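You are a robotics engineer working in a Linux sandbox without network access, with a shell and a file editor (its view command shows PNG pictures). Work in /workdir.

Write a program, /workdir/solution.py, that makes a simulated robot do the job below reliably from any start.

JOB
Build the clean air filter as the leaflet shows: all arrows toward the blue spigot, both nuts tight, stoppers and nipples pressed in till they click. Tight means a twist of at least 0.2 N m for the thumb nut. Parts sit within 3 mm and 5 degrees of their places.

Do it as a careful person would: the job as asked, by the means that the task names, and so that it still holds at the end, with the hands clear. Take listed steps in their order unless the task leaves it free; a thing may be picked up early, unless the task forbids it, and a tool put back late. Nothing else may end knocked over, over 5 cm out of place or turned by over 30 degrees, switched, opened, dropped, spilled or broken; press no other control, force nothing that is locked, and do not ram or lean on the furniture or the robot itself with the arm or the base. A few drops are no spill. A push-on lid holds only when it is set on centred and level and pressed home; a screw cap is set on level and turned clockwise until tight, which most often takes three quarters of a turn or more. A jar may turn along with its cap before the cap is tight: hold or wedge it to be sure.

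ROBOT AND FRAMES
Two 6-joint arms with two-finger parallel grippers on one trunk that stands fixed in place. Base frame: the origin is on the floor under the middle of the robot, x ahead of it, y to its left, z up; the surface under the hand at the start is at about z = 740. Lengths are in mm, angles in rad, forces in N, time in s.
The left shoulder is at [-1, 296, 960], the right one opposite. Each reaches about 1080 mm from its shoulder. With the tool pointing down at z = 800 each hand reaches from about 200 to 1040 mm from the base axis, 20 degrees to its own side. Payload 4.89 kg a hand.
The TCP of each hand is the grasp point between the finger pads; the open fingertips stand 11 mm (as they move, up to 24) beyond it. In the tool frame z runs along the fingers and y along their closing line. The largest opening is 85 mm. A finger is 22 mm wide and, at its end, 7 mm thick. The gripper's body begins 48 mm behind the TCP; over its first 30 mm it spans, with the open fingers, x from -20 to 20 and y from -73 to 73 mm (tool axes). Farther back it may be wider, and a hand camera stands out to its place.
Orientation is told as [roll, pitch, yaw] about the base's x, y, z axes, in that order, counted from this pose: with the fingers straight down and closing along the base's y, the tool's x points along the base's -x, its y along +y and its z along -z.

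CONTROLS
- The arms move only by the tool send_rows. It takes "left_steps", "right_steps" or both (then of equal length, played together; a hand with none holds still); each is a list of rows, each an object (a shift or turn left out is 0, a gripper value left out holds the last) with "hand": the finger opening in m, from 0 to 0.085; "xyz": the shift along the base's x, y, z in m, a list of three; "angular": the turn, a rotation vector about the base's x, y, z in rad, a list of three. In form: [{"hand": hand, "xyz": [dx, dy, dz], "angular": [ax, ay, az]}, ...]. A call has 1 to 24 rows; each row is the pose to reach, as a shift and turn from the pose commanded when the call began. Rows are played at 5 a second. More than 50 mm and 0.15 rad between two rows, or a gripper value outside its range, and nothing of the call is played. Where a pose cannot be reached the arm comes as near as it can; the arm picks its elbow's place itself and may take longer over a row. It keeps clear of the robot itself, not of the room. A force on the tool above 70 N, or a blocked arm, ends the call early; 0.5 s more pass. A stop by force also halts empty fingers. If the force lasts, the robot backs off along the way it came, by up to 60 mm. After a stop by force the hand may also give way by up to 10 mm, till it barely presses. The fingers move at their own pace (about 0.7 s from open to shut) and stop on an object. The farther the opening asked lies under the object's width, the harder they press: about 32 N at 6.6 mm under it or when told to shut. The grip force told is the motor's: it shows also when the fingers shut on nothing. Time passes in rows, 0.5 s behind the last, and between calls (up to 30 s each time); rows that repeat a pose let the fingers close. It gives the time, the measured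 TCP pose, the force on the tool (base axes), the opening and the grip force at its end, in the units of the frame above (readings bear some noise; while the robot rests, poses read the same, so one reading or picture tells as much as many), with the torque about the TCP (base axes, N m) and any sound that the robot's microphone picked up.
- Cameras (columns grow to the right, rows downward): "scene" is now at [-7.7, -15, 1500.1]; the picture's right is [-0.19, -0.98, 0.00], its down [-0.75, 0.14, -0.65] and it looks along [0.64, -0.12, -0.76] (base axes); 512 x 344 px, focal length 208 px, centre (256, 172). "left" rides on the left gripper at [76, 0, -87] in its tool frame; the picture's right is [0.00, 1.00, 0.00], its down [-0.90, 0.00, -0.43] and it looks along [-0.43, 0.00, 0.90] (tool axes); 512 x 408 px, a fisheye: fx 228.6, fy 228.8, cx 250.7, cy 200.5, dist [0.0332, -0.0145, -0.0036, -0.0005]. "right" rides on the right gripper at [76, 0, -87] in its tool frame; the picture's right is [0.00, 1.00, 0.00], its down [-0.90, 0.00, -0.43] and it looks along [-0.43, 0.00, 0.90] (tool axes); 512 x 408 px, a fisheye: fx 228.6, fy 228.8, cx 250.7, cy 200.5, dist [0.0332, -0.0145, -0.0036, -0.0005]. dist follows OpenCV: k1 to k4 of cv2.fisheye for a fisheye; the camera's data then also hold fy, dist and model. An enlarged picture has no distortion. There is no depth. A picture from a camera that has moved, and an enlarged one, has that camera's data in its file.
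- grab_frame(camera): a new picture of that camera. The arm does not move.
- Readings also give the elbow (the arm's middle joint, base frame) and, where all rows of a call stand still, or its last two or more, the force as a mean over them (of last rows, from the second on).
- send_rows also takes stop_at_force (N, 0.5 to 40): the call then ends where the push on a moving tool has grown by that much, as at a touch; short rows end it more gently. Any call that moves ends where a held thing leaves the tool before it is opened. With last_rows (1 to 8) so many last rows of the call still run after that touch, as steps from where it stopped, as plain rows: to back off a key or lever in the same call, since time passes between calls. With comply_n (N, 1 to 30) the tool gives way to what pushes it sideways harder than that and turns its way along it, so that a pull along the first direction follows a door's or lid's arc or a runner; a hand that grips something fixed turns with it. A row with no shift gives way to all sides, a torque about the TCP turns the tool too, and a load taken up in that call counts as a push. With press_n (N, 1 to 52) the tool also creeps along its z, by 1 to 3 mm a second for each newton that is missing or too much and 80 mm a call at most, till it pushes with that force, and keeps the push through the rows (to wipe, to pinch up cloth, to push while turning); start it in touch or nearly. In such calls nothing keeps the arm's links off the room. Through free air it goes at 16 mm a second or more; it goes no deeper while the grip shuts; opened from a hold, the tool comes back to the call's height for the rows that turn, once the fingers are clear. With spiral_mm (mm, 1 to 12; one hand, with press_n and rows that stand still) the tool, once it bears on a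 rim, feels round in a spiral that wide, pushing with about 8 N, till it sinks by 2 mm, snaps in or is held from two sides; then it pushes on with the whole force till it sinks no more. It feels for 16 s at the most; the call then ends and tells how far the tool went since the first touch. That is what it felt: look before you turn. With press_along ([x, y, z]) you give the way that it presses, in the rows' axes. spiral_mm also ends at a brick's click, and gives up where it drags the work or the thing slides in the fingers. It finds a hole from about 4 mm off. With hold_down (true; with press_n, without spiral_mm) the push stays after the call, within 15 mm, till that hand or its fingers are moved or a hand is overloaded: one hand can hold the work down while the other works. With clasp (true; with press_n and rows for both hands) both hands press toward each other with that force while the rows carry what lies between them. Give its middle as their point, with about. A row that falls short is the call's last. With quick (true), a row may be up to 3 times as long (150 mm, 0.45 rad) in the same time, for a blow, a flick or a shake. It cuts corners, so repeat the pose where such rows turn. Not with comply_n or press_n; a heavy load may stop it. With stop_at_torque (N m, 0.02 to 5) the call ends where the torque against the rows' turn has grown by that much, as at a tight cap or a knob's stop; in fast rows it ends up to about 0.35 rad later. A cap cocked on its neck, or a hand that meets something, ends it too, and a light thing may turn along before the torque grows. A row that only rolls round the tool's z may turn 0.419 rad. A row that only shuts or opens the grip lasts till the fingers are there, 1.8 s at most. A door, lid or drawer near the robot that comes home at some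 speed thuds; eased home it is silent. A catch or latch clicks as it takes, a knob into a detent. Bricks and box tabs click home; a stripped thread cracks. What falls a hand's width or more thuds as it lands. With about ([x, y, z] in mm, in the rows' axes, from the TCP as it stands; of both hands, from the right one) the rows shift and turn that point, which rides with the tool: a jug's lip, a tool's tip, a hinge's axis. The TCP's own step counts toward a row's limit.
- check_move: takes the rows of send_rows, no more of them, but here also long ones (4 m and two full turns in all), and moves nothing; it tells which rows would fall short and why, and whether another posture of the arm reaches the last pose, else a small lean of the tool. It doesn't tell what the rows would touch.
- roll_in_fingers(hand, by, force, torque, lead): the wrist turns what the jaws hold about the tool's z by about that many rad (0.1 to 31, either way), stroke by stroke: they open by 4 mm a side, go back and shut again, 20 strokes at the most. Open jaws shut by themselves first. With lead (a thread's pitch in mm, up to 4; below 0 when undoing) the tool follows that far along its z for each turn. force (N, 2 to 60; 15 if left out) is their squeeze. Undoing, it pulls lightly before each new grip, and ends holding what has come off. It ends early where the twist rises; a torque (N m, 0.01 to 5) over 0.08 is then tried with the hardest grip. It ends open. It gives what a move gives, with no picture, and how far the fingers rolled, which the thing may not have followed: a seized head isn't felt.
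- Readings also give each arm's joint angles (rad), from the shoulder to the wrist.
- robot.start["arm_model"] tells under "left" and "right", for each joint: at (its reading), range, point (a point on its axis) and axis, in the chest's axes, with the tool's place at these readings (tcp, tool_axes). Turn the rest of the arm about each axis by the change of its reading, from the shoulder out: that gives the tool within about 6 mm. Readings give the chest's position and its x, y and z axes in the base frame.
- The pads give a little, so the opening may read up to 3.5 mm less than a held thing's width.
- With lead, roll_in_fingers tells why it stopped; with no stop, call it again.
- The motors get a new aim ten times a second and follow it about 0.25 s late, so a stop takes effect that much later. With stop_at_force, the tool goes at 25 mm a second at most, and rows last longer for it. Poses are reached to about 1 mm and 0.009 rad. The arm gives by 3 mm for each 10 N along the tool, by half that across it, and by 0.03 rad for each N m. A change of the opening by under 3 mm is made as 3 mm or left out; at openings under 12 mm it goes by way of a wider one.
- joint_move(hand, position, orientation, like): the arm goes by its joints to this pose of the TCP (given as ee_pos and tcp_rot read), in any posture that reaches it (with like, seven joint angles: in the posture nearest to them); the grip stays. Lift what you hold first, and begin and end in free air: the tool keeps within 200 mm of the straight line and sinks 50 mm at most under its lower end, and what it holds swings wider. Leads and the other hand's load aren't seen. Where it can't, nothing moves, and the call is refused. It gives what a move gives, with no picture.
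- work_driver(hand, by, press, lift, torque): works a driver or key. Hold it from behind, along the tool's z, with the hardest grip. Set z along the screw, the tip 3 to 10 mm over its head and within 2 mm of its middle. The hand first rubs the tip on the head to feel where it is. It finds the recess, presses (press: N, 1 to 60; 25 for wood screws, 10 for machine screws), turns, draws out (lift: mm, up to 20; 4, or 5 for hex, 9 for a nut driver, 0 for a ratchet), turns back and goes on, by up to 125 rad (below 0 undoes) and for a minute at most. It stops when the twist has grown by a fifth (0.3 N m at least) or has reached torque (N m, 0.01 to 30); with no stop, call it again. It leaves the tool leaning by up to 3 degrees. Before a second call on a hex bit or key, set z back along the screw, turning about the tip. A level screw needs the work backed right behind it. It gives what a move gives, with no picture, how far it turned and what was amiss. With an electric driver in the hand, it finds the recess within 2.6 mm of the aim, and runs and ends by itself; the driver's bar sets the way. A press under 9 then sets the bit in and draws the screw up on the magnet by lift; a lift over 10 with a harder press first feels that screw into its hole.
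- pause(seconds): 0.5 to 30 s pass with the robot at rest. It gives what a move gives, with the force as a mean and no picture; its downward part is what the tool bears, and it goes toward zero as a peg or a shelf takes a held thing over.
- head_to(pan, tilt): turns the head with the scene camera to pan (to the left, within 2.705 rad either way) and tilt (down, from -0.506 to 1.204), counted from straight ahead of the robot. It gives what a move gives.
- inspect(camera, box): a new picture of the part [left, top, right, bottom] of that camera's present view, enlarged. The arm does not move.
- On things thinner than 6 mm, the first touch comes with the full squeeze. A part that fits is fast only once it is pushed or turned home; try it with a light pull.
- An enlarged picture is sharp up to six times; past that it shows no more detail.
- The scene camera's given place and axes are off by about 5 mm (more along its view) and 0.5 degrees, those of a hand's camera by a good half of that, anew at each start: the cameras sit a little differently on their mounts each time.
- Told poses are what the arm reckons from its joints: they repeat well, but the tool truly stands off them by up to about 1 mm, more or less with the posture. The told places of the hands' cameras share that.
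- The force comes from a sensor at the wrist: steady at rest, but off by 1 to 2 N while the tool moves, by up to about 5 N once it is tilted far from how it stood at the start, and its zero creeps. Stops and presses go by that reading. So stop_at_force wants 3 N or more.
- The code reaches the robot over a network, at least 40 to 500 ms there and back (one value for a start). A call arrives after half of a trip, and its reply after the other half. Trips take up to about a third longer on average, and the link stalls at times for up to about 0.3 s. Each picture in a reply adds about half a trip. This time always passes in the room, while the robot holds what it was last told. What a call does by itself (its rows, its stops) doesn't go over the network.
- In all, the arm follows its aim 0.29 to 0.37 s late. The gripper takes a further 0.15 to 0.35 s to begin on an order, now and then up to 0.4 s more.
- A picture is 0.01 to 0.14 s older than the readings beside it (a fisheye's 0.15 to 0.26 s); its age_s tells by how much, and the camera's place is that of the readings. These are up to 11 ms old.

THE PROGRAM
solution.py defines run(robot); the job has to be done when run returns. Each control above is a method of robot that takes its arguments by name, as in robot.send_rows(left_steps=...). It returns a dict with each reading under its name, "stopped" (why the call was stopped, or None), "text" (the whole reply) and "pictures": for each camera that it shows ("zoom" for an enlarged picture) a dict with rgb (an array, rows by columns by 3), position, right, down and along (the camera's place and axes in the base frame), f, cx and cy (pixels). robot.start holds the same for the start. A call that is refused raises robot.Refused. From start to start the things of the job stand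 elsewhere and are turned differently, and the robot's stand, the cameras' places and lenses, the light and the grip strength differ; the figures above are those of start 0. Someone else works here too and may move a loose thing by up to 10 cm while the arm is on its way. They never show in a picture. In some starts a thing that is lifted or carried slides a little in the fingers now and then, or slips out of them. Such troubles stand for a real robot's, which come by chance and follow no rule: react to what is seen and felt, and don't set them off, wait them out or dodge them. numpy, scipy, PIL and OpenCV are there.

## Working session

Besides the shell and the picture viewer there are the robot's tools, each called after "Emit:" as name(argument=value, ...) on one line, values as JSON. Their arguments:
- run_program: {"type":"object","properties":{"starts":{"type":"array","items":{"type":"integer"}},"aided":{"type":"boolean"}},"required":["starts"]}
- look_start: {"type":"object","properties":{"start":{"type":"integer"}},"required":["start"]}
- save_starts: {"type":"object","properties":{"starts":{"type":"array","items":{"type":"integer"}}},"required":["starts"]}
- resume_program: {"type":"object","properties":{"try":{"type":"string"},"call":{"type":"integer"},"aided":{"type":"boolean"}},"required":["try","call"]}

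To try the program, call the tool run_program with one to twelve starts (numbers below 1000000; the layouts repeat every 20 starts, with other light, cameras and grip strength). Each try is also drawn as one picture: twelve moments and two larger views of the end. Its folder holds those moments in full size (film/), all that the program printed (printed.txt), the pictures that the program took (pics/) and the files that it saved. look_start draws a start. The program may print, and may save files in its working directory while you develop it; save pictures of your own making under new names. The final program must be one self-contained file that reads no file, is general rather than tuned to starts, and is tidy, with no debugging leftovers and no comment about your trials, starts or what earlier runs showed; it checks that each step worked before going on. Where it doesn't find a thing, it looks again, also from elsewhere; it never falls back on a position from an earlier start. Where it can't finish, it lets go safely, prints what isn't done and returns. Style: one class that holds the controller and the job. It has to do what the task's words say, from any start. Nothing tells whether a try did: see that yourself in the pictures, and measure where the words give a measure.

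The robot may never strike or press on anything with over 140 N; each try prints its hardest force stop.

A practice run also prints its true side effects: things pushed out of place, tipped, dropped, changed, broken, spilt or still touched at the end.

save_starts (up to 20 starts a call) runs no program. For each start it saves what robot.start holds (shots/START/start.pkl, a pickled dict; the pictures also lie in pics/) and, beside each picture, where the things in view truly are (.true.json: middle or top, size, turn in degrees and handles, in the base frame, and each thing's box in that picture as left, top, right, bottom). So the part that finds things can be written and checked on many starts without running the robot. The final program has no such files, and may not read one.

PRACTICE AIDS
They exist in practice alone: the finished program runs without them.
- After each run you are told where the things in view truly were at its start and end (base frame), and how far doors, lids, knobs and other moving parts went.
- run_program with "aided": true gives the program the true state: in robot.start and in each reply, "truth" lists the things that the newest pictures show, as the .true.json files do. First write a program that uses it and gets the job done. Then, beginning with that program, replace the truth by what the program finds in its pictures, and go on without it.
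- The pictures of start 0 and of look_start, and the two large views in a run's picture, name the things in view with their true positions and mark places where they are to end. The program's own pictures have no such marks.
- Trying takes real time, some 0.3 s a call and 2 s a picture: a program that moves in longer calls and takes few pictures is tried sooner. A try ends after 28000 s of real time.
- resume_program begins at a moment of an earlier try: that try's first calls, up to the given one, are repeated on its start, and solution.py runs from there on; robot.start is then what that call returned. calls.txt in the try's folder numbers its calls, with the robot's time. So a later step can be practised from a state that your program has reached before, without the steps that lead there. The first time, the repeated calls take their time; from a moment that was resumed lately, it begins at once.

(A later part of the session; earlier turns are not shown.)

```bash
cd /workdir && for s in 202 203 204 205 208 212 215 216; do echo == $s; grep -E "seated nipple|TROUBLE" runs/013_start$s/log.txt | cut -c1-170 | head -24; done
```

```text
== 202
TROUBLE [83] #316 t967.4 red nipple: it is not seen between the fingers; tool (698.6,-204.8,891.4) yaw 90.2 up [ 0.    0.77 -0.64] w 16.0
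  [89] #342 t1024 seated nipple fill 0.18 unl 0.15 0.69 d [-0.37 -0.38  0.03] r [0. 0. 0.] 
TROUBLE [90] #343 t1024.2 red nipple: it does not stand in its hole; tool (700.3,-166.9,910.4) yaw 180.0 up [-0.  0. -1.] w 0.0
  [92] #347 t1030 seated nipple fill 0.37 unl 0.23 0.84 d [-0.2   0.15  0.09] r [0. 0. 0.] 
  [93] #349 t1034 seated nipple fill 0.15 unl 0.16 0.68 d [-0.04 -0.07  0.03] r [ 0.    0.   -0.01] 
TROUBLE [94] #350 t1034.0 red nipple: it does not stand in its hole; tool (699.5,-167.3,910.1) yaw -180.0 up [ 0. -0. -1.] w 0.0
  [96] #354 t1040 seated nipple fill 0.43 unl 0.18 0.75 d [-1.31 -0.03  0.02] r [ 0.  0. -0.] 
  [97] #356 t1044 seated nipple fill 0.15 unl 0.16 0.67 d [0.16 0.12 0.03] r [ 0.  0. -0.] 
TROUBLE [98] #357 t1044.2 red nipple: it does not stand in its hole; tool (700.4,-167.6,910.3) yaw 179.7 up [-0.  0. -1.] w 0.0
  [100] #361 t1050 seated nipple fill 0.37 unl 0.22 0.87 d [-0.17  0.16  0.08] r [0. 0. 0.] 
  [101] #363 t1054 seated nipple fill 0.15 unl 0.16 0.68 d [-0.21  0.19  0.01] r [ 0.  0. -0.] 
TROUBLE [102] #364 t1054.1 red nipple: it does not stand in its hole; tool (699.5,-167.2,910.0) yaw 180.0 up [-0. -0. -1.] w 0.0
  [104] #368 t1060 seated nipple fill 0.38 unl 0.22 0.85 d [-0.22  0.2   0.09] r [0. 0. 0.] 
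  [105] #370 t1064 seated nipple fill 0.17 unl 0.16 0.67 d [-0.11  0.21  0.02] r [ 0.  0. -0.] 
TROUBLE [106] #371 t1063.7 red nipple: it does not stand in its hole; tool (699.9,-167.3,910.8) yaw 179.5 up [-0.01 -0.   -1.  ] w 0.0
  [108] #375 t1069 seated nipple fill 0.37 unl 0.22 0.85 d [-0.21  0.19  0.09] r [0. 0. 0.] 
  [109] #377 t1073 seated nipple fill 0.11 unl 0.17 0.68 d [ 0.01 -0.11  0.03] r [0. 0. 0.] 
TROUBLE [110] #378 t1073.4 red nipple: it does not stand in its hole; tool (699.6,-167.6,910.2) yaw 179.6 up [-0.   -0.01 -1.  ] w 0.0
  [112] #382 t1079 seated nipple fill 0.36 unl 0.23 0.87 d [-0.23  0.12  0.07] r [0. 0. 0.] 
  [113] #384 t1083 seated nipple fill 0.15 unl 0.15 0.67 d [0.04 0.22 0.03] r [ 0.  0. -0.] 
TROUBLE [114] #385 t1083.4 red nipple: it does not stand in its hole; tool (699.2,-167.9,909.8) yaw 180.0 up [ 0.  0. -1.] w 0.0
  [116] #389 t1089 seated nipple fill 0.41 unl 0.17 0.74 d [-1.27 -0.16  0.03] r [ 0.  0. -0.] 
  [117] #391 t1093 seated nipple fill 0.18 unl 0.15 0.70 d [0.27 0.19 0.03] r [0. 0. 0.] 
TROUBLE [118] #392 t1093.2 red nipple: it does not stand in its hole; tool (699.6,-168.1,909.8) yaw 179.9 up [ 0.  0. -1.] w 0.0
== 203
TROUBLE [62] #218 t676.2 thumb nut: it did not get tight; tool (655.3,101.7,851.8) yaw -48.8 up [ 0.01  0.   -1.  ] w 39.2
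TROUBLE [75] #250 t754.0 thumb nut: the housing is not where it was; tool (656.0,102.5,890.3) yaw 169.6 up [-0.  0. -1.] w 26.8
TROUBLE [76] #253 t760.1 thumb nut: stopped in row 14 (left hand): the force on the tool passed its limit at 84 N (the readings are from after the stop); the commanded po
TROUBLE [77] #256 t764.6 thumb nut: stopped in row 8 (left hand): the force on the tool passed its limit at 70 N (the readings are from after the stop); the commanded pos
TROUBLE [78] #259 t768.9 thumb nut: stopped in row 7 (left hand): the force on the tool passed its limit at 80 N (the readings are from after the stop); the commanded pos
TROUBLE [79] #262 t773.1 thumb nut: stopped in row 7 (left hand): the force on the tool passed its limit at 70 N (the readings are from after the stop); the commanded pos
TROUBLE [80] #265 t777.4 thumb nut: stopped in row 7 (left hand): the force on the tool passed its limit at 70 N (the readings are from after the stop); the commanded pos
TROUBLE [81] #268 t781.7 thumb nut: stopped in row 7 (left hand): the force on the tool passed its limit at 70 N (the readings are from after the stop); the commanded pos
TROUBLE [82] #271 t785.9 thumb nut: stopped in row 7 (left hand): the force on the tool passed its limit at 70 N (the readings are from after the stop); the commanded pos
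TROUBLE [83] #274 t790.2 thumb nut: stopped in row 7 (left hand): the force on the tool passed its limit at 70 N (the readings are from after the stop); the commanded pos
TROUBLE [84] #277 t794.5 thumb nut: stopped in row 7 (left hand): the force on the tool passed its limit at 70 N (the readings are from after the stop); the commanded pos
TROUBLE [85] #280 t798.7 thumb nut: stopped in row 7 (left hand): the force on the tool passed its limit at 70 N (the readings are from after the stop); the commanded pos
TROUBLE [86] #283 t803.0 thumb nut: stopped in row 7 (left hand): the force on the tool passed its limit at 70 N (the readings are from after the stop); the commanded pos
TROUBLE [87] #286 t807.2 thumb nut: stopped in row 7 (left hand): the force on the tool passed its limit at 70 N (the readings are from after the stop); the commanded pos
== 204
  [92] #384 t1138 seated nipple fill 0.24 unl 0.13 0.62 d [ 0.14 -0.52  0.  ] r [ 0.  0. -0.] 
  [96] #406 t1183 seated nipple fill 0.23 unl 0.09 0.65 d [ 0.2  -0.65  0.03] r [0. 0. 0.] 
== 205
  [92] #381 t1057 seated nipple fill 0.22 unl 0.12 0.63 d [-0.02 -0.56 -0.01] r [ 0.  0. -0.] 
  [96] #402 t1102 seated nipple fill 0.44 unl 0.05 0.59 d [ 0.27 -0.3   0.05] r [0. 0. 0.] 
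== 208
TROUBLE [75] #301 t1038.0 stopper: the right arm has no clear way; tool (726.7,126.8,799.2) yaw 112.2 up [ 0.19 -0.47 -0.86] w 16.1
TROUBLE [76] #303 t1040.2 stopper: the right arm has no clear way; tool (726.4,126.9,829.0) yaw 112.2 up [ 0.19 -0.47 -0.86] w 16.1
  [96] #412 t1278 seated nipple fill 0.13 unl 0.17 0.65 d [ 0.23 -0.78 -0.01] r [ 0.  0. -0.] 
TROUBLE [97] #413 t1278.0 red nipple: it does not stand in its hole; tool (736.7,-185.6,910.3) yaw -179.4 up [-0.    0.01 -1.  ] w 0.0
  [99] #417 t1284 seated nipple fill 0.43 unl 0.26 0.69 d [ 0.91  0.03 -0.02] r [0. 0. 0.] 
  [100] #419 t1289 seated nipple fill 0.14 unl 0.16 0.63 d [-0.06 -0.65 -0.  ] r [0. 0. 0.] 
TROUBLE [101] #420 t1289.2 red nipple: it does not stand in its hole; tool (737.5,-185.8,910.1) yaw -179.5 up [ 0.01  0.   -1.  ] w 0.0
  [103] #424 t1296 seated nipple fill 0.39 unl 0.26 0.69 d [ 0.84  0.14 -0.02] r [0. 0. 0.] 
  [104] #426 t1300 seated nipple fill 0.15 unl 0.18 0.67 d [-0.01 -0.33 -0.01] r [0. 0. 0.] 
TROUBLE [105] #427 t1300.5 red nipple: it does not stand in its hole; tool (737.3,-185.6,909.9) yaw -179.3 up [ 0.  0. -1.] w 0.0
  [107] #431 t1307 seated nipple fill 0.41 unl 0.25 0.69 d [ 0.92  0.07 -0.02] r [0. 0. 0.] 
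  [108] #433 t1312 seated nipple fill 0.17 unl 0.15 0.65 d [ 0.14 -0.72 -0.  ] r [ 0.  0. -0.] 
TROUBLE [109] #434 t1311.5 red nipple: it does not stand in its hole; tool (737.2,-185.5,910.1) yaw -179.5 up [-0.  0. -1.] w 0.0
  [111] #438 t1318 seated nipple fill 0.43 unl 0.26 0.69 d [ 0.91  0.02 -0.02] r [0. 0. 0.] 
  [112] #440 t1323 seated nipple fill 0.23 unl 0.13 0.66 d [ 0.24 -0.75  0.01] r [ 0.  0. -0.] 
  [118] #475 t1402 seated nipple fill 0.10 unl 0.12 0.67 d [ 0.35 -0.91 -0.01] r [ 0.  0. -0.] 
TROUBLE [119] #476 t1402.5 blue nipple: it does not stand in its hole; tool (737.2,-223.7,909.5) yaw -179.6 up [ 0.    0.01 -1.  ] w 0.0
  [121] #480 t1409 seated nipple fill 0.30 unl 0.34 0.69 d [ 0.42  0.45 -0.01] r [0. 0. 0.] 
  [122] #482 t1414 seated nipple fill 0.09 unl 0.11 0.70 d [-0.31  0.13 -0.05] r [ 0.  0. -0.] 
TROUBLE [123] #483 t1413.5 blue nipple: it does not stand in its hole; tool (737.4,-223.4,910.3) yaw -179.6 up [-0. -0. -1.] w 0.0
  [125] #487 t1420 seated nipple fill 0.30 unl 0.33 0.68 d [ 0.39  0.63 -0.01] r [0. 0. 0.] 
  [126] #489 t1424 seated nipple fill 0.08 unl 0.12 0.70 d [ 0.13 -0.34 -0.01] r [ 0.  0. -0.] 
TROUBLE [127] #490 t1424.5 blue nipple: it does not stand in its hole; tool (737.3,-224.0,910.5) yaw -179.6 up [-0. -0. -1.] w 0.0
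  [129] #494 t1431 seated nipple fill 0.30 unl 0.33 0.68 d [ 0.42  0.55 -0.02] r [ 0.  0. -0.] 
== 212
  [85] #335 t975 seated nipple fill 0.23 unl 0.13 0.66 d [ 0.01 -0.34  0.08] r [0. 0. 0.] 
  [91] #371 t1048 seated nipple fill 0.15 unl 0.10 0.68 d [-0.81 -0.28  0.02] r [0. 0. 0.] 
TROUBLE [92] #372 t1048.1 blue nipple: it does not stand in its hole; tool (599.7,-254.8,909.8) yaw -179.8 up [ 0.    0.01 -1.  ] w 0.0
  [94] #376 t1053 seated nipple fill 0.36 unl 0.31 0.75 d [-0.05 -0.67 -0.02] r [0. 0. 0.] 
  [95] #378 t1058 seated nipple fill 0.19 unl 0.08 0.69 d [-0.45 -0.09  0.02] r [0. 0. 0.] 
TROUBLE [96] #379 t1057.7 blue nipple: it does not stand in its hole; tool (600.6,-255.9,909.9) yaw -179.8 up [ 0. -0. -1.] w 0.0
  [98] #383 t1063 seated nipple fill 0.33 unl 0.32 0.68 d [ 0.52  0.56 -0.02] r [ 0.  0. -0.] 
  [99] #385 t1067 seated nipple fill 0.10 unl 0.10 0.71 d [-0.08  0.01  0.05] r [ 0.  0. -0.] 
TROUBLE [100] #386 t1066.9 blue nipple: it does not stand in its hole; tool (599.9,-255.0,910.0) yaw -179.8 up [ 0. -0. -1.] w 0.0
  [102] #390 t1072 seated nipple fill 0.36 unl 0.32 0.68 d [ 0.7   0.55 -0.02] r [ 0.    0.   -0.01] 
  [103] #392 t1077 seated nipple fill 0.19 unl 0.09 0.71 d [-0.25  0.24  0.01] r [0. 0. 0.] 
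TROUBLE [104] #393 t1077.0 blue nipple: it does not stand in its hole; tool (600.4,-255.9,910.2) yaw -179.8 up [ 0.    0.01 -1.  ] w 0.0
  [106] #397 t1082 seated nipple fill 0.37 unl 0.31 0.73 d [-0.09 -0.65 -0.02] r [0. 0. 0.] 
  [107] #399 t1087 seated nipple fill 0.21 unl 0.08 0.70 d [-0.28  0.2   0.03] r [ 0.  0. -0.] 
== 215
TROUBLE [65] #243 t728.9 thumb nut: it did not get tight; tool (749.2,96.2,850.8) yaw 5.3 up [-0.01  0.01 -1.  ] w 39.1
TROUBLE [102] #329 t976.3 thumb nut: the fingers did not close on it; tool (524.1,-343.9,768.4) yaw 160.7 up [-0.01 -0.   -1.  ] w 40.1
TROUBLE [147] #447 t1248.8 thumb nut: it would not go in; tool (748.5,96.0,862.6) yaw 170.0 up [ 0.  0. -1.] w 26.8
TROUBLE [163] #508 t1341.8 thumb nut: it would not go in; tool (748.5,94.9,862.0) yaw -130.1 up [ 0. -0. -1.] w 26.8
TROUBLE [179] #572 t1442.4 thumb nut: it would not go in; tool (750.0,97.8,862.8) yaw 70.3 up [ 0.  0. -1.] w 26.8
TROUBLE [195] #629 t1528.0 thumb nut: it would not go in; tool (749.6,97.3,862.4) yaw 70.3 up [-0.  0. -1.] w 26.8
TROUBLE [211] #683 t1610.6 thumb nut: it would not go in; tool (750.6,97.8,863.0) yaw 70.2 up [-0.  0. -1.] w 26.8
TROUBLE [227] #744 t1702.1 thumb nut: it would not go in; tool (750.2,99.0,863.0) yaw 69.9 up [ 0.  0. -1.] w 26.8
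TROUBLE [243] #801 t1788.7 thumb nut: it would not go in; tool (749.5,97.4,862.7) yaw 69.9 up [-0.  0. -1.] w 26.8
TROUBLE [259] #857 t1873.8 thumb nut: it would not go in; tool (749.7,98.0,862.9) yaw 69.8 up [ 0. -0. -1.] w 26.8
TROUBLE [275] #916 t1962.4 thumb nut: it would not go in; tool (750.1,97.7,863.1) yaw 69.9 up [ 0.  0. -1.] w 26.8
TROUBLE [291] #978 t2054.7 thumb nut: it would not go in; tool (749.5,98.0,862.5) yaw 70.0 up [ 0.  0. -1.] w 26.8
TROUBLE [307] #1041 t2149.3 thumb nut: it would not go in; tool (749.9,97.3,862.1) yaw 70.0 up [ 0. -0. -1.] w 26.8
TROUBLE [323] #1104 t2243.5 thumb nut: it would not go in; tool (749.8,97.5,861.9) yaw 69.7 up [-0. -0. -1.] w 26.8
== 216
  [90] #363 t1069 seated nipple fill 0.19 unl 0.15 0.64 d [-0.24  0.04  0.02] r [0. 0. 0.] 
TROUBLE [91] #364 t1069.4 red nipple: it does not stand in its hole; tool (698.6,-116.0,910.0) yaw -179.9 up [-0.  0. -1.] w 0.0
  [93] #368 t1075 seated nipple fill 0.31 unl 0.23 0.83 d [0.09 0.37 0.1 ] r [0.   0.   0.01] 
  [94] #370 t1079 seated nipple fill 0.35 unl 0.08 0.68 d [-0.13  0.05  0.  ] r [ 0.  0. -0.] 
TROUBLE [96] #382 t1107.1 blue nipple: the fingers did not close on it; tool (629.9,23.8,777.0) yaw -143.9 up [ 0.4  -0.15 -0.91] w 32.8
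  [98] #386 t1112 seated nipple fill 0.17 unl 0.40 0.47 d [ 2.52  0.1  -0.02] r [0. 0. 0.] 
TROUBLE [101] #395 t1136.0 blue nipple: the fingers did not close on it; tool (629.1,10.6,767.4) yaw -157.9 up [ 0.46  0.19 -0.86] w 34.8
  [103] #399 t1141 seated nipple fill 0.06 unl 0.49 0.51 d [ 2.04  0.   -0.  ] r [0. 0. 0.] 
TROUBLE [106] #408 t1161.5 blue nipple: the fingers did not close on it; tool (629.5,9.4,767.0) yaw -170.9 up [ 0.26  0.04 -0.96] w 33.5
  [108] #412 t1166 seated nipple fill 0.09 unl 0.50 0.50 d [ 1.84  0.21 -0.02] r [ 0.  0. -0.] 
  [123] #466 t1284 seated nipple fill 0.20 unl 0.12 0.68 d [-0.18 -0.63  0.01] r [ 0.    0.   -0.01] 
```

```bash
cd /workdir && for s in 203 215; do echo == $s; grep -n -A32 "PLAN thumb nut" runs/013_start$s/log.txt | cut -c1-330 | head -60; done
```

```text
== 203
73:PLAN thumb nut at [750.34 347.97 740.  ] up [0. 0. 1.] left w26 o40 tilt 0>0 cam low cost 0.5 direct 0.4s #200
74-  [59] #202 t425 confirm nut fill 0.77 [ 0.3  -0.76  0.05   nan] 0.74 d [-0.47  0.17  0.  ] r [0.   0.   0.01] 
75-  [59] #205 t434 grasp nut 26.80 d [ 0.74 -0.54  0.1 ] r [-0.16  0.5  -0.01] 
76-  [60] #208 t440 seat cover 0.80 d [0.79 0.22 0.  ] r [0.   0.   0.02] 
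77-  [61] #209 t440 grip nut 0.57 d [-0.01 -0.54  0.52] r [-0.1  0.5  0. ] 
78-  [61] #212 t446 insert nut -0.41 d [-0.41  0.   -0.41] r [ 0.12 -0.17 -0.06] F [0.4, -0.2, 0.0] z 853.1
79-   #214 t511.4 roll_in_fingers ['fingers rolled: 16.755', 'strokes: 6']
80-  [61] #214 t511 roll nut 5.79 d [0. 0. 0.] r [0. 0. 0.] F [-0.3, -0.1, 0.1] z 852.0
81-   #215 t575.2 roll_in_fingers ['fingers rolled: 15.708', 'strokes: 6']
82-  [61] #215 t575 roll nut 3.29 d [0. 0. 0.] r [0. 0. 0.] F [-0.3, -0.4, 0.0] z 849.5
83-   #216 t612.7 roll_in_fingers ['fingers rolled: 5.306', 'strokes: 4', 'stopped: the twist at the wrist rose to the torque asked for']
84-  [61] #216 t613 roll nut 2.59 d [0. 0. 0.] r [0. 0. 0.] F [-0.3, -0.3, 0.0] z 848.8
85-   #217 t676.2 roll_in_fingers ['fingers rolled: -13.282', 'strokes: 6']
86-TROUBLE [62] #218 t676.2 thumb nut: it did not get tight; tool (655.3,101.7,851.8) yaw -48.8 up [ 0.01  0.   -1.  ] w 39.2
87-  [63] #221 t681 seat cover 0.71 d [-0.12 -0.68  0.  ] r [ 0.    0.   -0.01] 
88-SURVEY BEGIN [63] lost_at [656.26 101.81 817.09] ['thumb nut']
89-LOOKFALLEN [65] [656.26 101.81 740.  ] ['thumb nut']
90-  [68] #232 t708 fallen nut 0.81 d [655.82 101.23 819.39] r [  0.    -0.   -31.71] (655.8,101.2,819.4) yaw -31.7 up [-0. -0.  1.]
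91-  [72] #241 t737 examine nut 0.62 d [-0.06  0.22 -0.18] r [  0.     0.   -76.25] (655.8,101.4,819.2) yaw -108.0 up [-0. -0.  1.]
92-SURVEY t 736.6 [72] stopper 801,-358 0.92; thumb n 566,-330 0.90; stopper 530,-214 0.88; stopper 758,167 0.86; red nip 558,107 0.84; blue ni 747,108 0.78; thumb n 656,101 0.62 MISSING []
93:PLAN thumb nut at [655.77 101.45 819.21] up [-0. -0.  1.] left w26 o40 tilt 0>0 cam low cost 0.1 direct 0.2s #241
94-  [73] #243 t744 confirm nut fill 0.87 [ 0.31 -0.85 -0.06   nan] 0.71 d [-0.1  -0.21  0.  ] r [-0.   -0.    0.06] 
95-  [73] #246 t750 grasp nut 26.80 d [ 0.13  0.37 -0.21] r [-0.   0.   0.4] 
96-  [74] #249 t754 seat cover 0.17 d [-0.16  0.87  0.  ] r [0.   0.   0.02] 
97-TROUBLE [75] #250 t754.0 thumb nut: the housing is not where it was; tool (656.0,102.5,890.3) yaw 169.6 up [-0.  0. -1.] w 26.8
98-   #252 t760.1 send_rows ['stopped in row 14 (left hand): the force on the tool passed its limit at 84 N (the readings are from after the stop); the commanded pose is now the measured one']
99-TROUBLE [76] #253 t760.1 thumb nut: stopped in row 14 (left hand): the force on the tool passed its limit at 84 N (the readings are from after the stop); the commanded pose is now the measured one; tool (459.5,-2.6,850.7) yaw 96.9 up [ 0.07 -0.   -1.  ] w 26.0
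100-   #255 t764.6 send_rows ['stopped in row 8 (left hand): the force on the tool passed its limit at 70 N (the readings are from after the stop); the commanded pose is now the measured one']
101-TROUBLE [77] #256 t764.6 thumb nut: stopped in row 8 (left hand): the force on the tool passed its limit at 70 N (the readings are from after the stop); the commanded pose is now the measured one; tool (414.4,-22.4,850.6) yaw 80.6 up [ 0.06  0.   -1.  ] w 26.0
102-   #258 t768.9 send_rows ['stopped in row 7 (left hand): the force on the tool passed its limit at 80 N (the readings are from after the stop); the commanded pose is now the measured one']
103-TROUBLE [78] #259 t768.9 thumb nut: stopped in row 7 (left hand): the force on the tool passed its limit at 80 N (the readings are from after the stop); the commanded pose is now the measured one; tool (411.7,-23.8,848.7) yaw 80.5 up [ 0.06 -0.01 -1.  ] w 26.0
104-   #261 t773.1 send_rows ['stopped in row 7 (left hand): the force on the tool passed its limit at 70 N (the readings are from after the stop); the commanded pose is now the measured one']
105-TROUBLE [79] #262 t773.1 thumb nut: stopped in row 7 (left hand): the force on the tool passed its limit at 70 N (the readings are from after the stop); the commanded pose is now the measured one; tool (411.6,-24.2,850.1) yaw 80.6 up [ 0.05  0.   -1.  ] w 26.0
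106-   #264 t777.4 send_rows ['stopped in row 7 (left hand): the force on the tool passed its limit at 70 N (the readings are from after the stop); the commanded pose is now the measured one']
107-TROUBLE [80] #265 t777.4 thumb nut: stopped in row 7 (left hand): the force on the tool passed its limit at 70 N (the readings are from after the stop); the commanded pose is now the measured one; tool (411.6,-24.5,849.8) yaw 80.2 up [ 0.06 -0.   -1.  ] w 26.0
108-   #267 t781.7 send_rows ['stopped in row 7 (left hand): the force on the tool passed its limit at 70 N (the readings are from after the stop); the commanded pose is now the measured one']
109-TROUBLE [81] #268 t781.7 thumb nut: stopped in row 7 (left hand): the force on the tool passed its limit at 70 N (the readings are from after the stop); the commanded pose is now the measured one; tool (411.6,-24.2,850.2) yaw 80.5 up [ 0.05 -0.01 -1.  ] w 26.0
110-   #270 t785.9 send_rows ['stopped in row 7 (left hand): the force on the tool passed its limit at 70 N (the readings are from after the stop); the commanded pose is now the measured one']
111-TROUBLE [82] #271 t785.9 thumb nut: stopped in row 7 (left hand): the force on the tool passed its limit at 70 N (the readings are from after the stop); the commanded pose is now the measured one; tool (411.5,-22.6,849.8) yaw 80.4 up [ 0.05 -0.   -1.  ] w 26.0
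112-   #273 t790.2 send_rows ['stopped in row 7 (left hand): the force on the tool passed its limit at 70 N (the readings are from after the stop); the commanded pose is now the measured one']
113-TROUBLE [83] #274 t790.2 thumb nut: stopped in row 7 (left hand): the force on the tool passed its limit at 70 N (the readings are from after the stop); the commanded pose is now the measured one; tool (412.2,-23.9,850.3) yaw 80.5 up [ 0.06 -0.   -1.  ] w 26.0
114-   #276 t794.5 send_rows ['stopped in row 7 (left hand): the force on the tool passed its limit at 70 N (the readings are from after the stop); the commanded pose is now the measured one']
115-TROUBLE [84] #277 t794.5 thumb nut: stopped in row 7 (left hand): the force on the tool passed its limit at 70 N (the readings are from after the stop); the commanded pose is now the measured one; tool (411.3,-23.8,850.0) yaw 80.6 up [ 0.05 -0.   -1.  ] w 26.0
116-   #279 t798.7 send_rows ['stopped in row 7 (left hand): the force on the tool passed its limit at 70 N (the readings are from after the stop); the commanded pose is now the measured one']
117-TROUBLE [85] #280 t798.7 thumb nut: stopped in row 7 (left hand): the force on the tool passed its limit at 70 N (the readings are from after the stop); the commanded pose is now the measured one; tool (411.8,-23.2,849.9) yaw 80.5 up [ 0.05 -0.   -1.  ] w 26.0
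118-   #282 t803.0 send_rows ['stopped in row 7 (left hand): the force on the tool passed its limit at 70 N (the readings are from after the stop); the commanded pose is now the measured one']
119-TROUBLE [86] #283 t803.0 thumb nut: stopped in row 7 (left hand): the force on the tool passed its limit at 70 N (the readings are from after the stop); the commanded pose is now the measured one; tool (411.3,-23.5,850.0) yaw 80.8 up [ 0.05 -0.   -1.  ] w 26.0
120-   #285 t807.2 send_rows ['stopped in row 7 (left hand): the force on the tool passed its limit at 70 N (the readings are from after the stop); the commanded pose is now the measured one']
121-TROUBLE [87] #286 t807.2 thumb nut: stopped in row 7 (left hand): the force on the tool passed its limit at 70 N (the readings are from after the stop); the commanded pose is now the measured one; tool (412.2,-24.4,850.1) yaw 80.7 up [ 0.06  0.   -1.  ] w 24.0
122-   #287 t809.9 send_rows ['stopped in row 7 (left hand): the force on the tool passed its limit at 79 N (the readings are from after the stop); the commanded pose is now the measured one']
123-   #288 t811.3 send_rows ['stopped in row 4 (left hand): the held thing left the tool; the commanded pose is now the measured one']
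124-END t 814.4 fitted 9 cpu 44.850087794
== 215
77:PLAN thumb nut at [563.34 265.74 740.  ] up [0. 0. 1.] right w26 o40 tilt 0>0 cam low cost 0.5 direct 0.5s #222
78-  [62] #224 t473 confirm nut fill 0.98 [ 0.33 -0.81  0.04   nan] 0.75 d [-0.65 -1.31  0.  ] r [0.   0.   0.04] 
79-  [62] #229 t484 grasp nut 26.40 d [-0.39  0.47 -0.1 ] r [-0.25  0.18  0.07] 
80-  [63] #232 t490 seat cover 0.84 d [-0.92 -0.25  0.  ] r [ 0.    0.   -0.14] 
81-  [64] #233 t490 grip nut 0.71 d [-0.87 -0.04  0.66] r [-0.08 -0.14  0.  ] 
82-  [64] #237 t496 insert nut -0.55 d [-0.22  0.62 -0.55] r [-0.27  0.15  0.31] F [-0.3, -0.3, 0.6] z 852.9
83-   #239 t562.8 roll_in_fingers ['fingers rolled: 16.93', 'strokes: 6']
84-  [64] #239 t563 roll nut 5.45 d [0. 0. 0.] r [0. 0. 0.] F [0.0, -0.9, -0.3] z 851.6
85-   #240 t627.5 roll_in_fingers ['fingers rolled: 15.708', 'strokes: 6']
86-  [64] #240 t628 roll nut 3.45 d [0. 0. 0.] r [0. 0. 0.] F [0.9, 0.0, -0.8] z 849.6
87-   #241 t665.2 roll_in_fingers ['fingers rolled: 5.306', 'strokes: 4', 'stopped: the twist at the wrist rose to the torque asked for']
88-  [64] #241 t665 roll nut 2.75 d [0. 0. 0.] r [0. 0. 0.] F [-0.2, 0.4, 0.0] z 848.9
89-   #242 t728.9 roll_in_fingers ['fingers rolled: -12.933', 'strokes: 6']
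90-TROUBLE [65] #243 t728.9 thumb nut: it did not get tight; tool (749.2,96.2,850.8) yaw 5.3 up [-0.01  0.01 -1.  ] w 39.1
91-  [66] #246 t734 seat cover 0.74 d [0.49 0.06 0.  ] r [0.   0.   0.06] 
92-SURVEY BEGIN [66] lost_at [749.25  95.59 817.09] ['thumb nut']
93-LOOKFALLEN [68] [749.25  95.59 740.  ] ['thumb nut']
94-  [71] #258 t768 fallen nut 0.79 d [749.64  96.45 819.19] r [   0.      0.   -120.41] (749.6,96.5,819.2) yaw -120.4 up [ 0. -0.  1.]
95-  [75] #267 t797 examine nut 0.61 d [-0.16  0.17  0.11] r [ -0.     0.   -35.01] (749.5,96.6,819.3) yaw -155.4 up [0. 0. 1.]
96-SURVEY t 958.3 [100] stopper 674,-224 0.91; stopper 627,-252 0.85; stopper 850,21 0.84; blue ni 532,182 0.83; thumb n 525,-343 0.83; red nip 843,-49 0.76 MISSING ['thumb nut']
97:PLAN thumb nut at [ 524.77 -343.42  740.  ] up [0. 0. 1.] right w26 o40 tilt 0>0 cam low cost 0.3 direct 0.1s #321
98-  [101] #323 t965 confirm nut fill 0.96 [ 0.35 -0.89  0.04   nan] 0.73 d [ 0.16 -0.85  0.  ] r [ 0.    0.   -0.01] 
99-  [101] #327 t974 grasp nut 0.00 d [-0.83  0.36 -0.1 ] r [-0.12  0.35  0.07] 
100-TROUBLE [102] #329 t976.3 thumb nut: the fingers did not close on it; tool (524.1,-343.9,768.4) yaw 160.7 up [-0.01 -0.   -1.  ] w 40.1
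101-  [103] #332 t983 seat cover 0.64 d [-0.04 -0.62  0.  ] r [0. 0. 0.] 
102-SURVEY BEGIN [103] lost_at [ 524.93 -344.26  750.  ] ['thumb nut']
103-LOOKFALLEN [105] [ 524.93 -344.26  740.  ] ['thumb nut']
104-  [108] #342 t1005 fallen nut 1.00 d [ 473.83 -345.95  736.33] r [-0.    0.   28.81] (473.8,-346.0,736.3) yaw 28.8 up [0. 0. 1.]
105-SURVEY t 1172.6 [133] stopper 674,-224 0.92; stopper 627,-252 0.85; blue ni 531,183 0.85; thumb n 474,-345 0.85; stopper 850,21 0.84; red nip 841,-49 0.79 MISSING ['thumb nut']
106:PLAN thumb nut at [ 473.97 -345.12  740.  ] up [0. 0. 1.] left w26 o40 tilt 0>0 cam low cost 0.2 direct 0.3s #396
107-  [134] #398 t1181 confirm nut fill 0.82 [ 0.33 -0.83  0.07   nan] 0.69 d [0.89 0.93 0.  ] r [0.   0.   0.13] 
108-  [134] #401 t1188 grasp nut 26.80 d [ 0.24  0.29 -0.1 ] r [-0.1  -0.12  0.01] 
109-  [135] #405 t1197 seat cover 0.70 d [0.42 1.54 0.  ] r [0.   0.   0.28] 
110-  [136] #406 t1197 grip nut 0.61 d [0.57 0.2  0.43] r [ 0.12  0.53 -0.  ] 
111-  [136] #411 t1205 insert nut 9.28 d [0.19 0.02 9.28] r [ 0.11 -0.02 -0.03] F [0.3, -0.3, 0.2] z 862.5
112-  [137] #413 t1207 seat cover 0.70 d [ 0.34 -0.15  0.  ] r [0.   0.   0.14] 
113-  [138] #414 t1207 grip nut 0.69 d [-0.26  0.04  0.17] r [-0.01 -0.38  0.  ] 
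114-  [138] #418 t1214 insert nut 9.02 d [-0.15 -0.11  9.02] r [-0.13 -0.09  0.12] F [0.2, -0.5, 0.4] z 862.4
115-  [139] #420 t1216 seat cover 0.71 d [0.06 0.17 0.  ] r [0.   0.   0.02] 
116-  [140] #421 t1216 grip nut 0.67 d [-0.15  0.08 -0.37] r [-0.04  0.07  0.  ] 
117-  [140] #426 t1224 insert nut 9.59 d [ 0.13 -0.05  9.59] r [-0.13 -0.09 -0.01] F [0.4, -0.7, 0.7] z 862.6
118-  [141] #428 t1226 seat cover 0.71 d [0.03 0.01 0.  ] r [0.   0.   0.02] 
119-  [142] #429 t1226 grip nut 0.68 d [ 0.05 -0.02  0.02] r [-0.04 -0.11  0.  ] 
120-  [142] #432 t1231 insert nut 9.37 d [0.06 0.02 9.37] r [-0.13 -0.09 -0.03] F [0.4, -0.6, 0.3] z 862.4
121-  [143] #434 t1234 seat cover 0.72 d [-0.15  0.04  0.  ] r [ 0.    0.   -0.03] 
122-  [144] #435 t1234 grip nut 0.67 d [0.15 0.29 0.14] r [ 0.08  0.26 -0.  ] 
123-  [144] #438 t1239 insert nut 9.33 d [0.64 0.11 9.33] r [ 0.11 -0.02  0.  ] F [0.1, -0.1, 0.4] z 862.5
124-  [145] #440 t1241 seat cover 0.71 d [ 0.3  -0.39  0.  ] r [0.   0.   0.09] 
125-  [146] #441 t1241 grip nut 0.67 d [ 0.2  -0.41 -0.51] r [-0.12 -0.1   0.  ] 
126-  [146] #446 t1249 insert nut 9.93 d [ 0.39 -0.31  9.93] r [ 0.   -0.   -0.15] F [0.0, -0.6, 0.6] z 862.6
127-TROUBLE [147] #447 t1248.8 thumb nut: it would not go in; tool (748.5,96.0,862.6) yaw 170.0 up [ 0.  0. -1.] w 26.8
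128-  [148] #450 t1255 grip nut 0.71 d [-1.51 -0.29  0.76] r [-0.12 -0.38  0.  ] 
129-  [149] #457 t1269 seat cover 0.71 d [0.46 0.59 0.  ] r [ 0.   0.  -0.1] 
130:PLAN thumb nut at [510.26 -64.71 740.  ] up [0. 0. 1.] left w26 o40 tilt 0>0 cam low cost 0.4 direct 0.5s #457
131-  [150] #459 t1274 confirm nut fill 0.87 [ 0.34 -0.85 -0.03   nan] 0.71 d [-0.21  1.07  0.  ] r [0.   0.   0.02] 
132-  [150] #462 t1282 grasp nut 26.80 d [ 0.25  0.04 -0.5 ] r [ 0.26  0.31 -0.02] 
133-  [151] #465 t1289 seat cover 0.74 d [-0.64 -0.98  0.  ] r [ 0.    0.   -0.07] 
134-  [152] #466 t1289 grip nut 0.71 d [-0.55  0.74  0.77] r [ 0.55 -0.27  0.01] 
135-  [152] #471 t1297 insert nut 9.05 d [ 0.54 -0.44  9.05] r [ 0.07  0.09 -0.08] F [0.2, -0.4, 1.1] z 862.2
136-  [153] #473 t1299 seat cover 0.75 d [-0.05  0.19  0.  ] r [ 0.    0.   -0.02] 
```

```bash
cd /workdir && for s in 202 204 205 208 212 216; do echo == $s; grep -E "insert nut|roll nut|rolled|seated nut" runs/013_start$s/log.txt | cut -c1-200; done; ls runs/013_start204; tail -5 runs/013_start204/calls.txt; grep -n roll_in runs/013_start204/calls.txt | head -3
```

```text
== 202
  [62] #217 t454 insert nut -0.67 d [-0.38  0.94 -0.67] r [-0.15  0.18  0.25] F [0.3, 0.3, 0.2] z 853.6
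   #219 t522.2 roll_in_fingers ['fingers rolled: 16.93', 'strokes: 6']
  [62] #219 t522 roll nut 4.13 d [0. 0. 0.] r [0. 0. 0.] F [0.4, 0.2, -0.1] z 851.1
   #220 t587.1 roll_in_fingers ['fingers rolled: 15.882', 'strokes: 6']
  [62] #220 t587 roll nut 1.63 d [0. 0. 0.] r [0. 0. 0.] F [0.5, 0.1, 0.0] z 848.6
   #221 t623.9 roll_in_fingers ['fingers rolled: 5.271', 'strokes: 4', 'stopped: the twist at the wrist rose to the torque asked for']
  [62] #221 t624 roll nut 0.93 d [0. 0. 0.] r [0. 0. 0.] F [0.6, 0.1, 0.2] z 847.9
  [63] #223 t625 seated nut fill 0.88 unl 0.13 0.69 d [-0.2  -0.21  0.05] r [ 0.  0. -0.] 
  [66] #235 t650 insert nut -0.36 d [-0.15  0.07 -0.36] r [ 0.08  0.22 -0.1 ] F [0.8, 0.5, 0.7] z 853.1
   #237 t719.5 roll_in_fingers ['fingers rolled: 19.548', 'strokes: 7']
  [66] #237 t720 roll nut 3.94 d [0. 0. 0.] r [0. 0. 0.] F [0.9, 0.0, -0.2] z 850.1
   #238 t785.1 roll_in_fingers ['fingers rolled: 15.708', 'strokes: 6']
  [66] #238 t785 roll nut 2.44 d [0. 0. 0.] r [0. 0. 0.] F [0.3, 0.2, 0.4] z 848.6
   #239 t813.1 roll_in_fingers ['fingers rolled: 2.67', 'strokes: 3', 'stopped: the twist at the wrist rose to the torque asked for']
  [66] #239 t813 roll nut 2.04 d [0. 0. 0.] r [0. 0. 0.] F [0.3, 0.1, 0.1] z 848.2
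  [67] #241 t815 seated nut fill 0.88 unl 0.11 0.70 d [-0.27 -0.29  0.02] r [ 0.  0. -0.] 
== 204
  [65] #234 t475 insert nut -0.32 d [ 0.32  1.08 -0.32] r [ 0.01 -0.16  0.14] F [-0.5, -1.2, -0.1] z 853.2
   #236 t542.7 roll_in_fingers ['fingers rolled: 18.675', 'strokes: 7']
  [65] #236 t543 roll nut 3.88 d [0. 0. 0.] r [0. 0. 0.] F [-0.3, -0.5, -0.7] z 850.1
   #237 t607.5 roll_in_fingers ['fingers rolled: 15.708', 'strokes: 6']
  [65] #237 t608 roll nut 1.68 d [0. 0. 0.] r [0. 0. 0.] F [0.5, -0.2, -0.8] z 847.9
   #238 t642.2 roll_in_fingers ['fingers rolled: 3.508', 'strokes: 4', 'stopped: the twist at the wrist rose to the torque asked for']
  [65] #238 t642 roll nut 1.28 d [0. 0. 0.] r [0. 0. 0.] F [0.2, -0.1, -0.9] z 847.5
  [66] #240 t644 seated nut fill 0.79 unl 0.09 0.74 d [-0.71  0.16 -0.05] r [0. 0. 0.] 
  [71] #268 t739 insert nut -0.11 d [-0.12  0.3  -0.11] r [-0.23  0.12  0.2 ] F [0.7, -0.7, 0.1] z 852.9
   #270 t804.2 roll_in_fingers ['fingers rolled: 16.755', 'strokes: 6']
  [71] #270 t804 roll nut 5.39 d [0. 0. 0.] r [0. 0. 0.] F [-0.1, -0.6, -1.4] z 851.1
   #271 t869.0 roll_in_fingers ['fingers rolled: 15.708', 'strokes: 6']
  [71] #271 t869 roll nut 2.09 d [0. 0. 0.] r [0. 0. 0.] F [0.3, -0.6, -1.2] z 847.8
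   #272 t906.6 roll_in_fingers ['fingers rolled: 5.323', 'strokes: 4', 'stopped: the twist at the wrist rose to the torque asked for']
  [71] #272 t907 roll nut 0.59 d [0. 0. 0.] r [0. 0. 0.] F [0.5, -0.1, -0.8] z 846.3
  [72] #274 t908 seated nut fill 0.92 unl 0.10 0.73 d [-0.97  0.59 -0.03] r [0. 0. 0.] 
== 205
  [63] #225 t428 insert nut -0.70 d [ 0.02  0.41 -0.7 ] r [ 0.21 -0.19  0.25] F [-0.1, 0.4, 0.6] z 852.7
   #227 t495.0 roll_in_fingers ['fingers rolled: 18.675', 'strokes: 7']
  [63] #227 t495 roll nut 4.50 d [0. 0. 0.] r [0. 0. 0.] F [-0.4, 0.3, -0.6] z 850.6
   #228 t559.3 roll_in_fingers ['fingers rolled: 15.708', 'strokes: 6']
  [63] #228 t559 roll nut 1.60 d [0. 0. 0.] r [0. 0. 0.] F [-0.6, 0.5, -0.6] z 847.7
   #229 t594.3 roll_in_fingers ['fingers rolled: 3.508', 'strokes: 4', 'stopped: the twist at the wrist rose to the torque asked for']
  [63] #229 t594 roll nut 1.30 d [0. 0. 0.] r [0. 0. 0.] F [-1.2, -0.1, -0.3] z 847.4
  [64] #231 t596 seated nut fill 0.62 unl 0.13 0.71 d [-1.42 -0.1  -0.09] r [0. 0. 0.] 
  [67] #243 t618 insert nut -1.22 d [ 0.03 -0.2  -1.22] r [ 0.    0.   -0.22] F [-0.9, 0.2, 0.3] z 852.8
   #245 t684.2 roll_in_fingers ['fingers rolled: 16.755', 'strokes: 6']
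  [67] #245 t684 roll nut 4.58 d [0. 0. 0.] r [0. 0. 0.] F [-1.3, 0.4, -0.3] z 851.3
   #246 t748.7 roll_in_fingers ['fingers rolled: 15.708', 'strokes: 6']
  [67] #246 t749 roll nut 2.08 d [0. 0. 0.] r [0. 0. 0.] F [-1.3, 0.3, -0.7] z 848.8
   #247 t787.4 roll_in_fingers ['fingers rolled: 5.655', 'strokes: 4', 'stopped: the twist at the wrist rose to the torque asked for']
  [67] #247 t787 roll nut 1.68 d [0. 0. 0.] r [0. 0. 0.] F [-0.8, 0.1, -0.2] z 848.4
  [68] #249 t789 seated nut fill 0.68 unl 0.16 0.70 d [-0.5   0.62  0.01] r [ 0.  0. -0.] 
== 208
  [66] #251 t539 insert nut -0.51 d [-0.34  0.89 -0.51] r [-0.48 -0.18 -0.02] F [-1.0, 0.2, -0.3] z 853.5
   #253 t605.6 roll_in_fingers ['fingers rolled: 19.897', 'strokes: 7']
  [66] #253 t606 roll nut 2.89 d [0. 0. 0.] r [0. 0. 0.] F [-0.6, -0.2, -0.4] z 849.6
   #254 t668.9 roll_in_fingers ['fingers rolled: 15.708', 'strokes: 6']
  [66] #254 t669 roll nut -0.11 d [0. 0. 0.] r [0. 0. 0.] F [-1.2, 0.2, -0.3] z 846.6
   #255 t694.1 roll_in_fingers ['fingers rolled: 2.286', 'strokes: 3', 'stopped: the twist at the wrist rose to the torque asked for']
  [66] #255 t694 roll nut 0.39 d [0. 0. 0.] r [0. 0. 0.] F [-1.1, -0.1, -0.6] z 847.1
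  [67] #257 t696 seated nut fill 0.65 unl 0.17 0.69 d [-1.09  0.9   0.01] r [0. 0. 0.] 
  [72] #285 t794 insert nut -0.80 d [-0.07  0.08 -0.8 ] r [ 0.23 -0.4  -0.43] F [-0.6, -0.5, -0.8] z 853.3
   #287 t859.2 roll_in_fingers ['fingers rolled: 16.755', 'strokes: 6']
  [72] #287 t859 roll nut 3.60 d [0. 0. 0.] r [0. 0. 0.] F [-1.1, -0.2, -0.5] z 850.4
   #288 t921.7 roll_in_fingers ['fingers rolled: 15.882', 'strokes: 6']
  [72] #288 t922 roll nut 1.60 d [0. 0. 0.] r [0. 0. 0.] F [-1.0, -0.4, 0.1] z 848.4
   #289 t1005.8 roll_in_fingers ['fingers rolled: 9.355', 'strokes: 9']
  [72] #289 t1006 roll nut 0.60 d [0. 0. 0.] r [0. 0. 0.] F [-0.6, -0.6, -0.3] z 847.4
   #290 t1018.1 roll_in_fingers ['fingers rolled: 0.017', 'strokes: 2', 'stopped: the twist at the wrist rose to the torque asked for']
  [72] #290 t1018 roll nut 0.40 d [0. 0. 0.] r [0. 0. 0.] F [-1.0, -0.2, -0.5] z 847.2
  [73] #292 t1020 seated nut fill 0.99 unl 0.19 0.68 d [-1.02 -0.26  0.02] r [ 0.  0. -0.] 
== 212
  [61] #205 t405 insert nut 1.52 d [-0.39  0.6   1.52] r [ 0.38  0.14 -0.03] F [-0.5, -0.5, 0.9] z 853.5
   #207 t472.9 roll_in_fingers ['fingers rolled: 19.722', 'strokes: 7']
  [61] #207 t473 roll nut 5.02 d [0. 0. 0.] r [0. 0. 0.] F [-0.4, -1.1, 0.5] z 849.7
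   #208 t538.8 roll_in_fingers ['fingers rolled: 15.708', 'strokes: 6']
  [61] #208 t539 roll nut 2.72 d [0. 0. 0.] r [0. 0. 0.] F [0.2, -0.9, 0.3] z 847.4
   #209 t564.7 roll_in_fingers ['fingers rolled: 2.304', 'strokes: 3', 'stopped: the twist at the wrist rose to the torque asked for']
  [61] #209 t565 roll nut 2.42 d [0. 0. 0.] r [0. 0. 0.] F [0.5, -0.8, 0.3] z 847.1
  [62] #211 t566 seated nut fill 0.63 unl 0.12 0.71 d [-0.68  0.66 -0.04] r [0. 0. 0.] 
  [65] #225 t592 insert nut -0.49 d [-0.21  0.49 -0.49] r [0.02 0.11 0.2 ] F [0.0, -0.4, 1.1] z 853.5
   #227 t660.5 roll_in_fingers ['fingers rolled: 18.326', 'strokes: 7']
  [65] #227 t660 roll nut 4.61 d [0. 0. 0.] r [0. 0. 0.] F [-0.3, -1.3, 0.4] z 851.3
   #228 t725.4 roll_in_fingers ['fingers rolled: 15.708', 'strokes: 6']
  [65] #228 t725 roll nut 2.11 d [0. 0. 0.] r [0. 0. 0.] F [0.7, -1.3, 0.0] z 848.8
   #229 t762.4 roll_in_fingers ['fingers rolled: 3.944', 'strokes: 4', 'stopped: the twist at the wrist rose to the torque asked for']
  [65] #229 t762 roll nut 1.91 d [0. 0. 0.] r [0. 0. 0.] F [0.3, -0.4, 1.1] z 848.6
  [66] #231 t764 seated nut fill 0.98 unl 0.12 0.71 d [-1.14  0.06 -0.1 ] r [0. 0. 0.] 
== 216
  [64] #224 t456 insert nut -0.67 d [-0.27  0.23 -0.67] r [0.01 0.18 0.27] F [0.4, -0.6, -0.3] z 853.4
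   #226 t520.4 roll_in_fingers ['fingers rolled: 16.755', 'strokes: 6']
  [64] #226 t520 roll nut 4.73 d [0. 0. 0.] r [0. 0. 0.] F [-0.3, 0.3, -0.5] z 851.5
   #227 t582.7 roll_in_fingers ['fingers rolled: 15.708', 'strokes: 6']
  [64] #227 t583 roll nut 2.43 d [0. 0. 0.] r [0. 0. 0.] F [0.2, -0.9, -0.4] z 849.2
   #228 t620.8 roll_in_fingers ['fingers rolled: 5.358', 'strokes: 4', 'stopped: the twist at the wrist rose to the torque asked for']
  [64] #228 t621 roll nut 1.93 d [0. 0. 0.] r [0. 0. 0.] F [-0.5, -0.8, -0.5] z 848.7
  [65] #230 t622 seated nut fill 0.54 unl 0.14 0.71 d [-0.58  0.51 -0.  ] r [ 0.  0. -0.] 
  [68] #243 t651 insert nut -1.08 d [ 0.33  0.13 -1.08] r [-0.09 -0.13  0.22] F [0.3, 0.4, 0.5] z 852.9
   #245 t716.8 roll_in_fingers ['fingers rolled: 18.5', 'strokes: 7']
  [68] #245 t717 roll nut 3.82 d [0. 0. 0.] r [0. 0. 0.] F [0.0, 0.1, -0.2] z 850.5
   #246 t780.0 roll_in_fingers ['fingers rolled: 15.708', 'strokes: 6']
  [68] #246 t780 roll nut 0.92 d [0. 0. 0.] r [0. 0. 0.] F [0.4, 0.1, 0.2] z 847.6
   #247 t827.4 roll_in_fingers ['fingers rolled: 5.027', 'strokes: 6', 'stopped: the twist at the wrist rose to the torque asked for']
  [68] #247 t827 roll nut -0.28 d [0. 0. 0.] r [0. 0. 0.] F [0.1, -0.2, 0.1] z 846.4
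  [69] #249 t829 seated nut fill 0.90 unl 0.11 0.76 d [-1.21  0.43 -0.06] r [ 0.  0. -0.] 
calls.txt
film
film.png
log.txt
p001.pkl
p002.pkl
p003.pkl
p004.pkl
p005.pkl
p006.pkl
p007.pkl
p008.pkl
p009.pkl
p010.pkl
p011.pkl
p012.pkl
p013.pkl
p014.pkl
p015.pkl
p016.pkl
p017.pkl
p018.pkl
p019.pkl
p020.pkl
p021.pkl
p022.pkl
p023.pkl
p024.pkl
p025.pkl
p026.pkl
p027.pkl
p028.pkl
p029.pkl
p030.pkl
p031.pkl
p032.pkl
p033.pkl
p034.pkl
p035.pkl
p036.pkl
p037.pkl
p038.pkl
p039.pkl
p040.pkl
p041.pkl
p042.pkl
p043.pkl
p044.pkl
p045.pkl
p046.pkl
p047.pkl
p048.pkl
p049.pkl
p050.pkl
p051.pkl
p052.pkl
p053.pkl
p054.pkl
p055.pkl
p056.pkl
p057.pkl
p058.pkl
p059.pkl
p060.pkl
p061.pkl
p062.pkl
p063.pkl
p064.pkl
p065.pkl
p066.pkl
p067.pkl
p068.pkl
p069.pkl
p070.pkl
p071.pkl
p072.pkl
p073.pkl
p074.pkl
p075.pkl
p076.pkl
p077.pkl
p078.pkl
p079.pkl
p080.pkl
p081.pkl
p082.pkl
p083.pkl
p084.pkl
p085.pkl
p086.pkl
p087.pkl
p088.pkl
p089.pkl
p090.pkl
p091.pkl
p092.pkl
p093.pkl
p094.pkl
p095.pkl
p096.pkl
pics
printed.txt
solution.py
407 1184.6 s send_rows
408 1188.7 s send_rows
409 1189.9 s send_rows
410 1195.6 s send_rows
411 1198.2 s send_rows
236:236 542.7 s roll_in_fingers
237:237 607.5 s roll_in_fingers
238:238 642.2 s roll_in_fingers
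```

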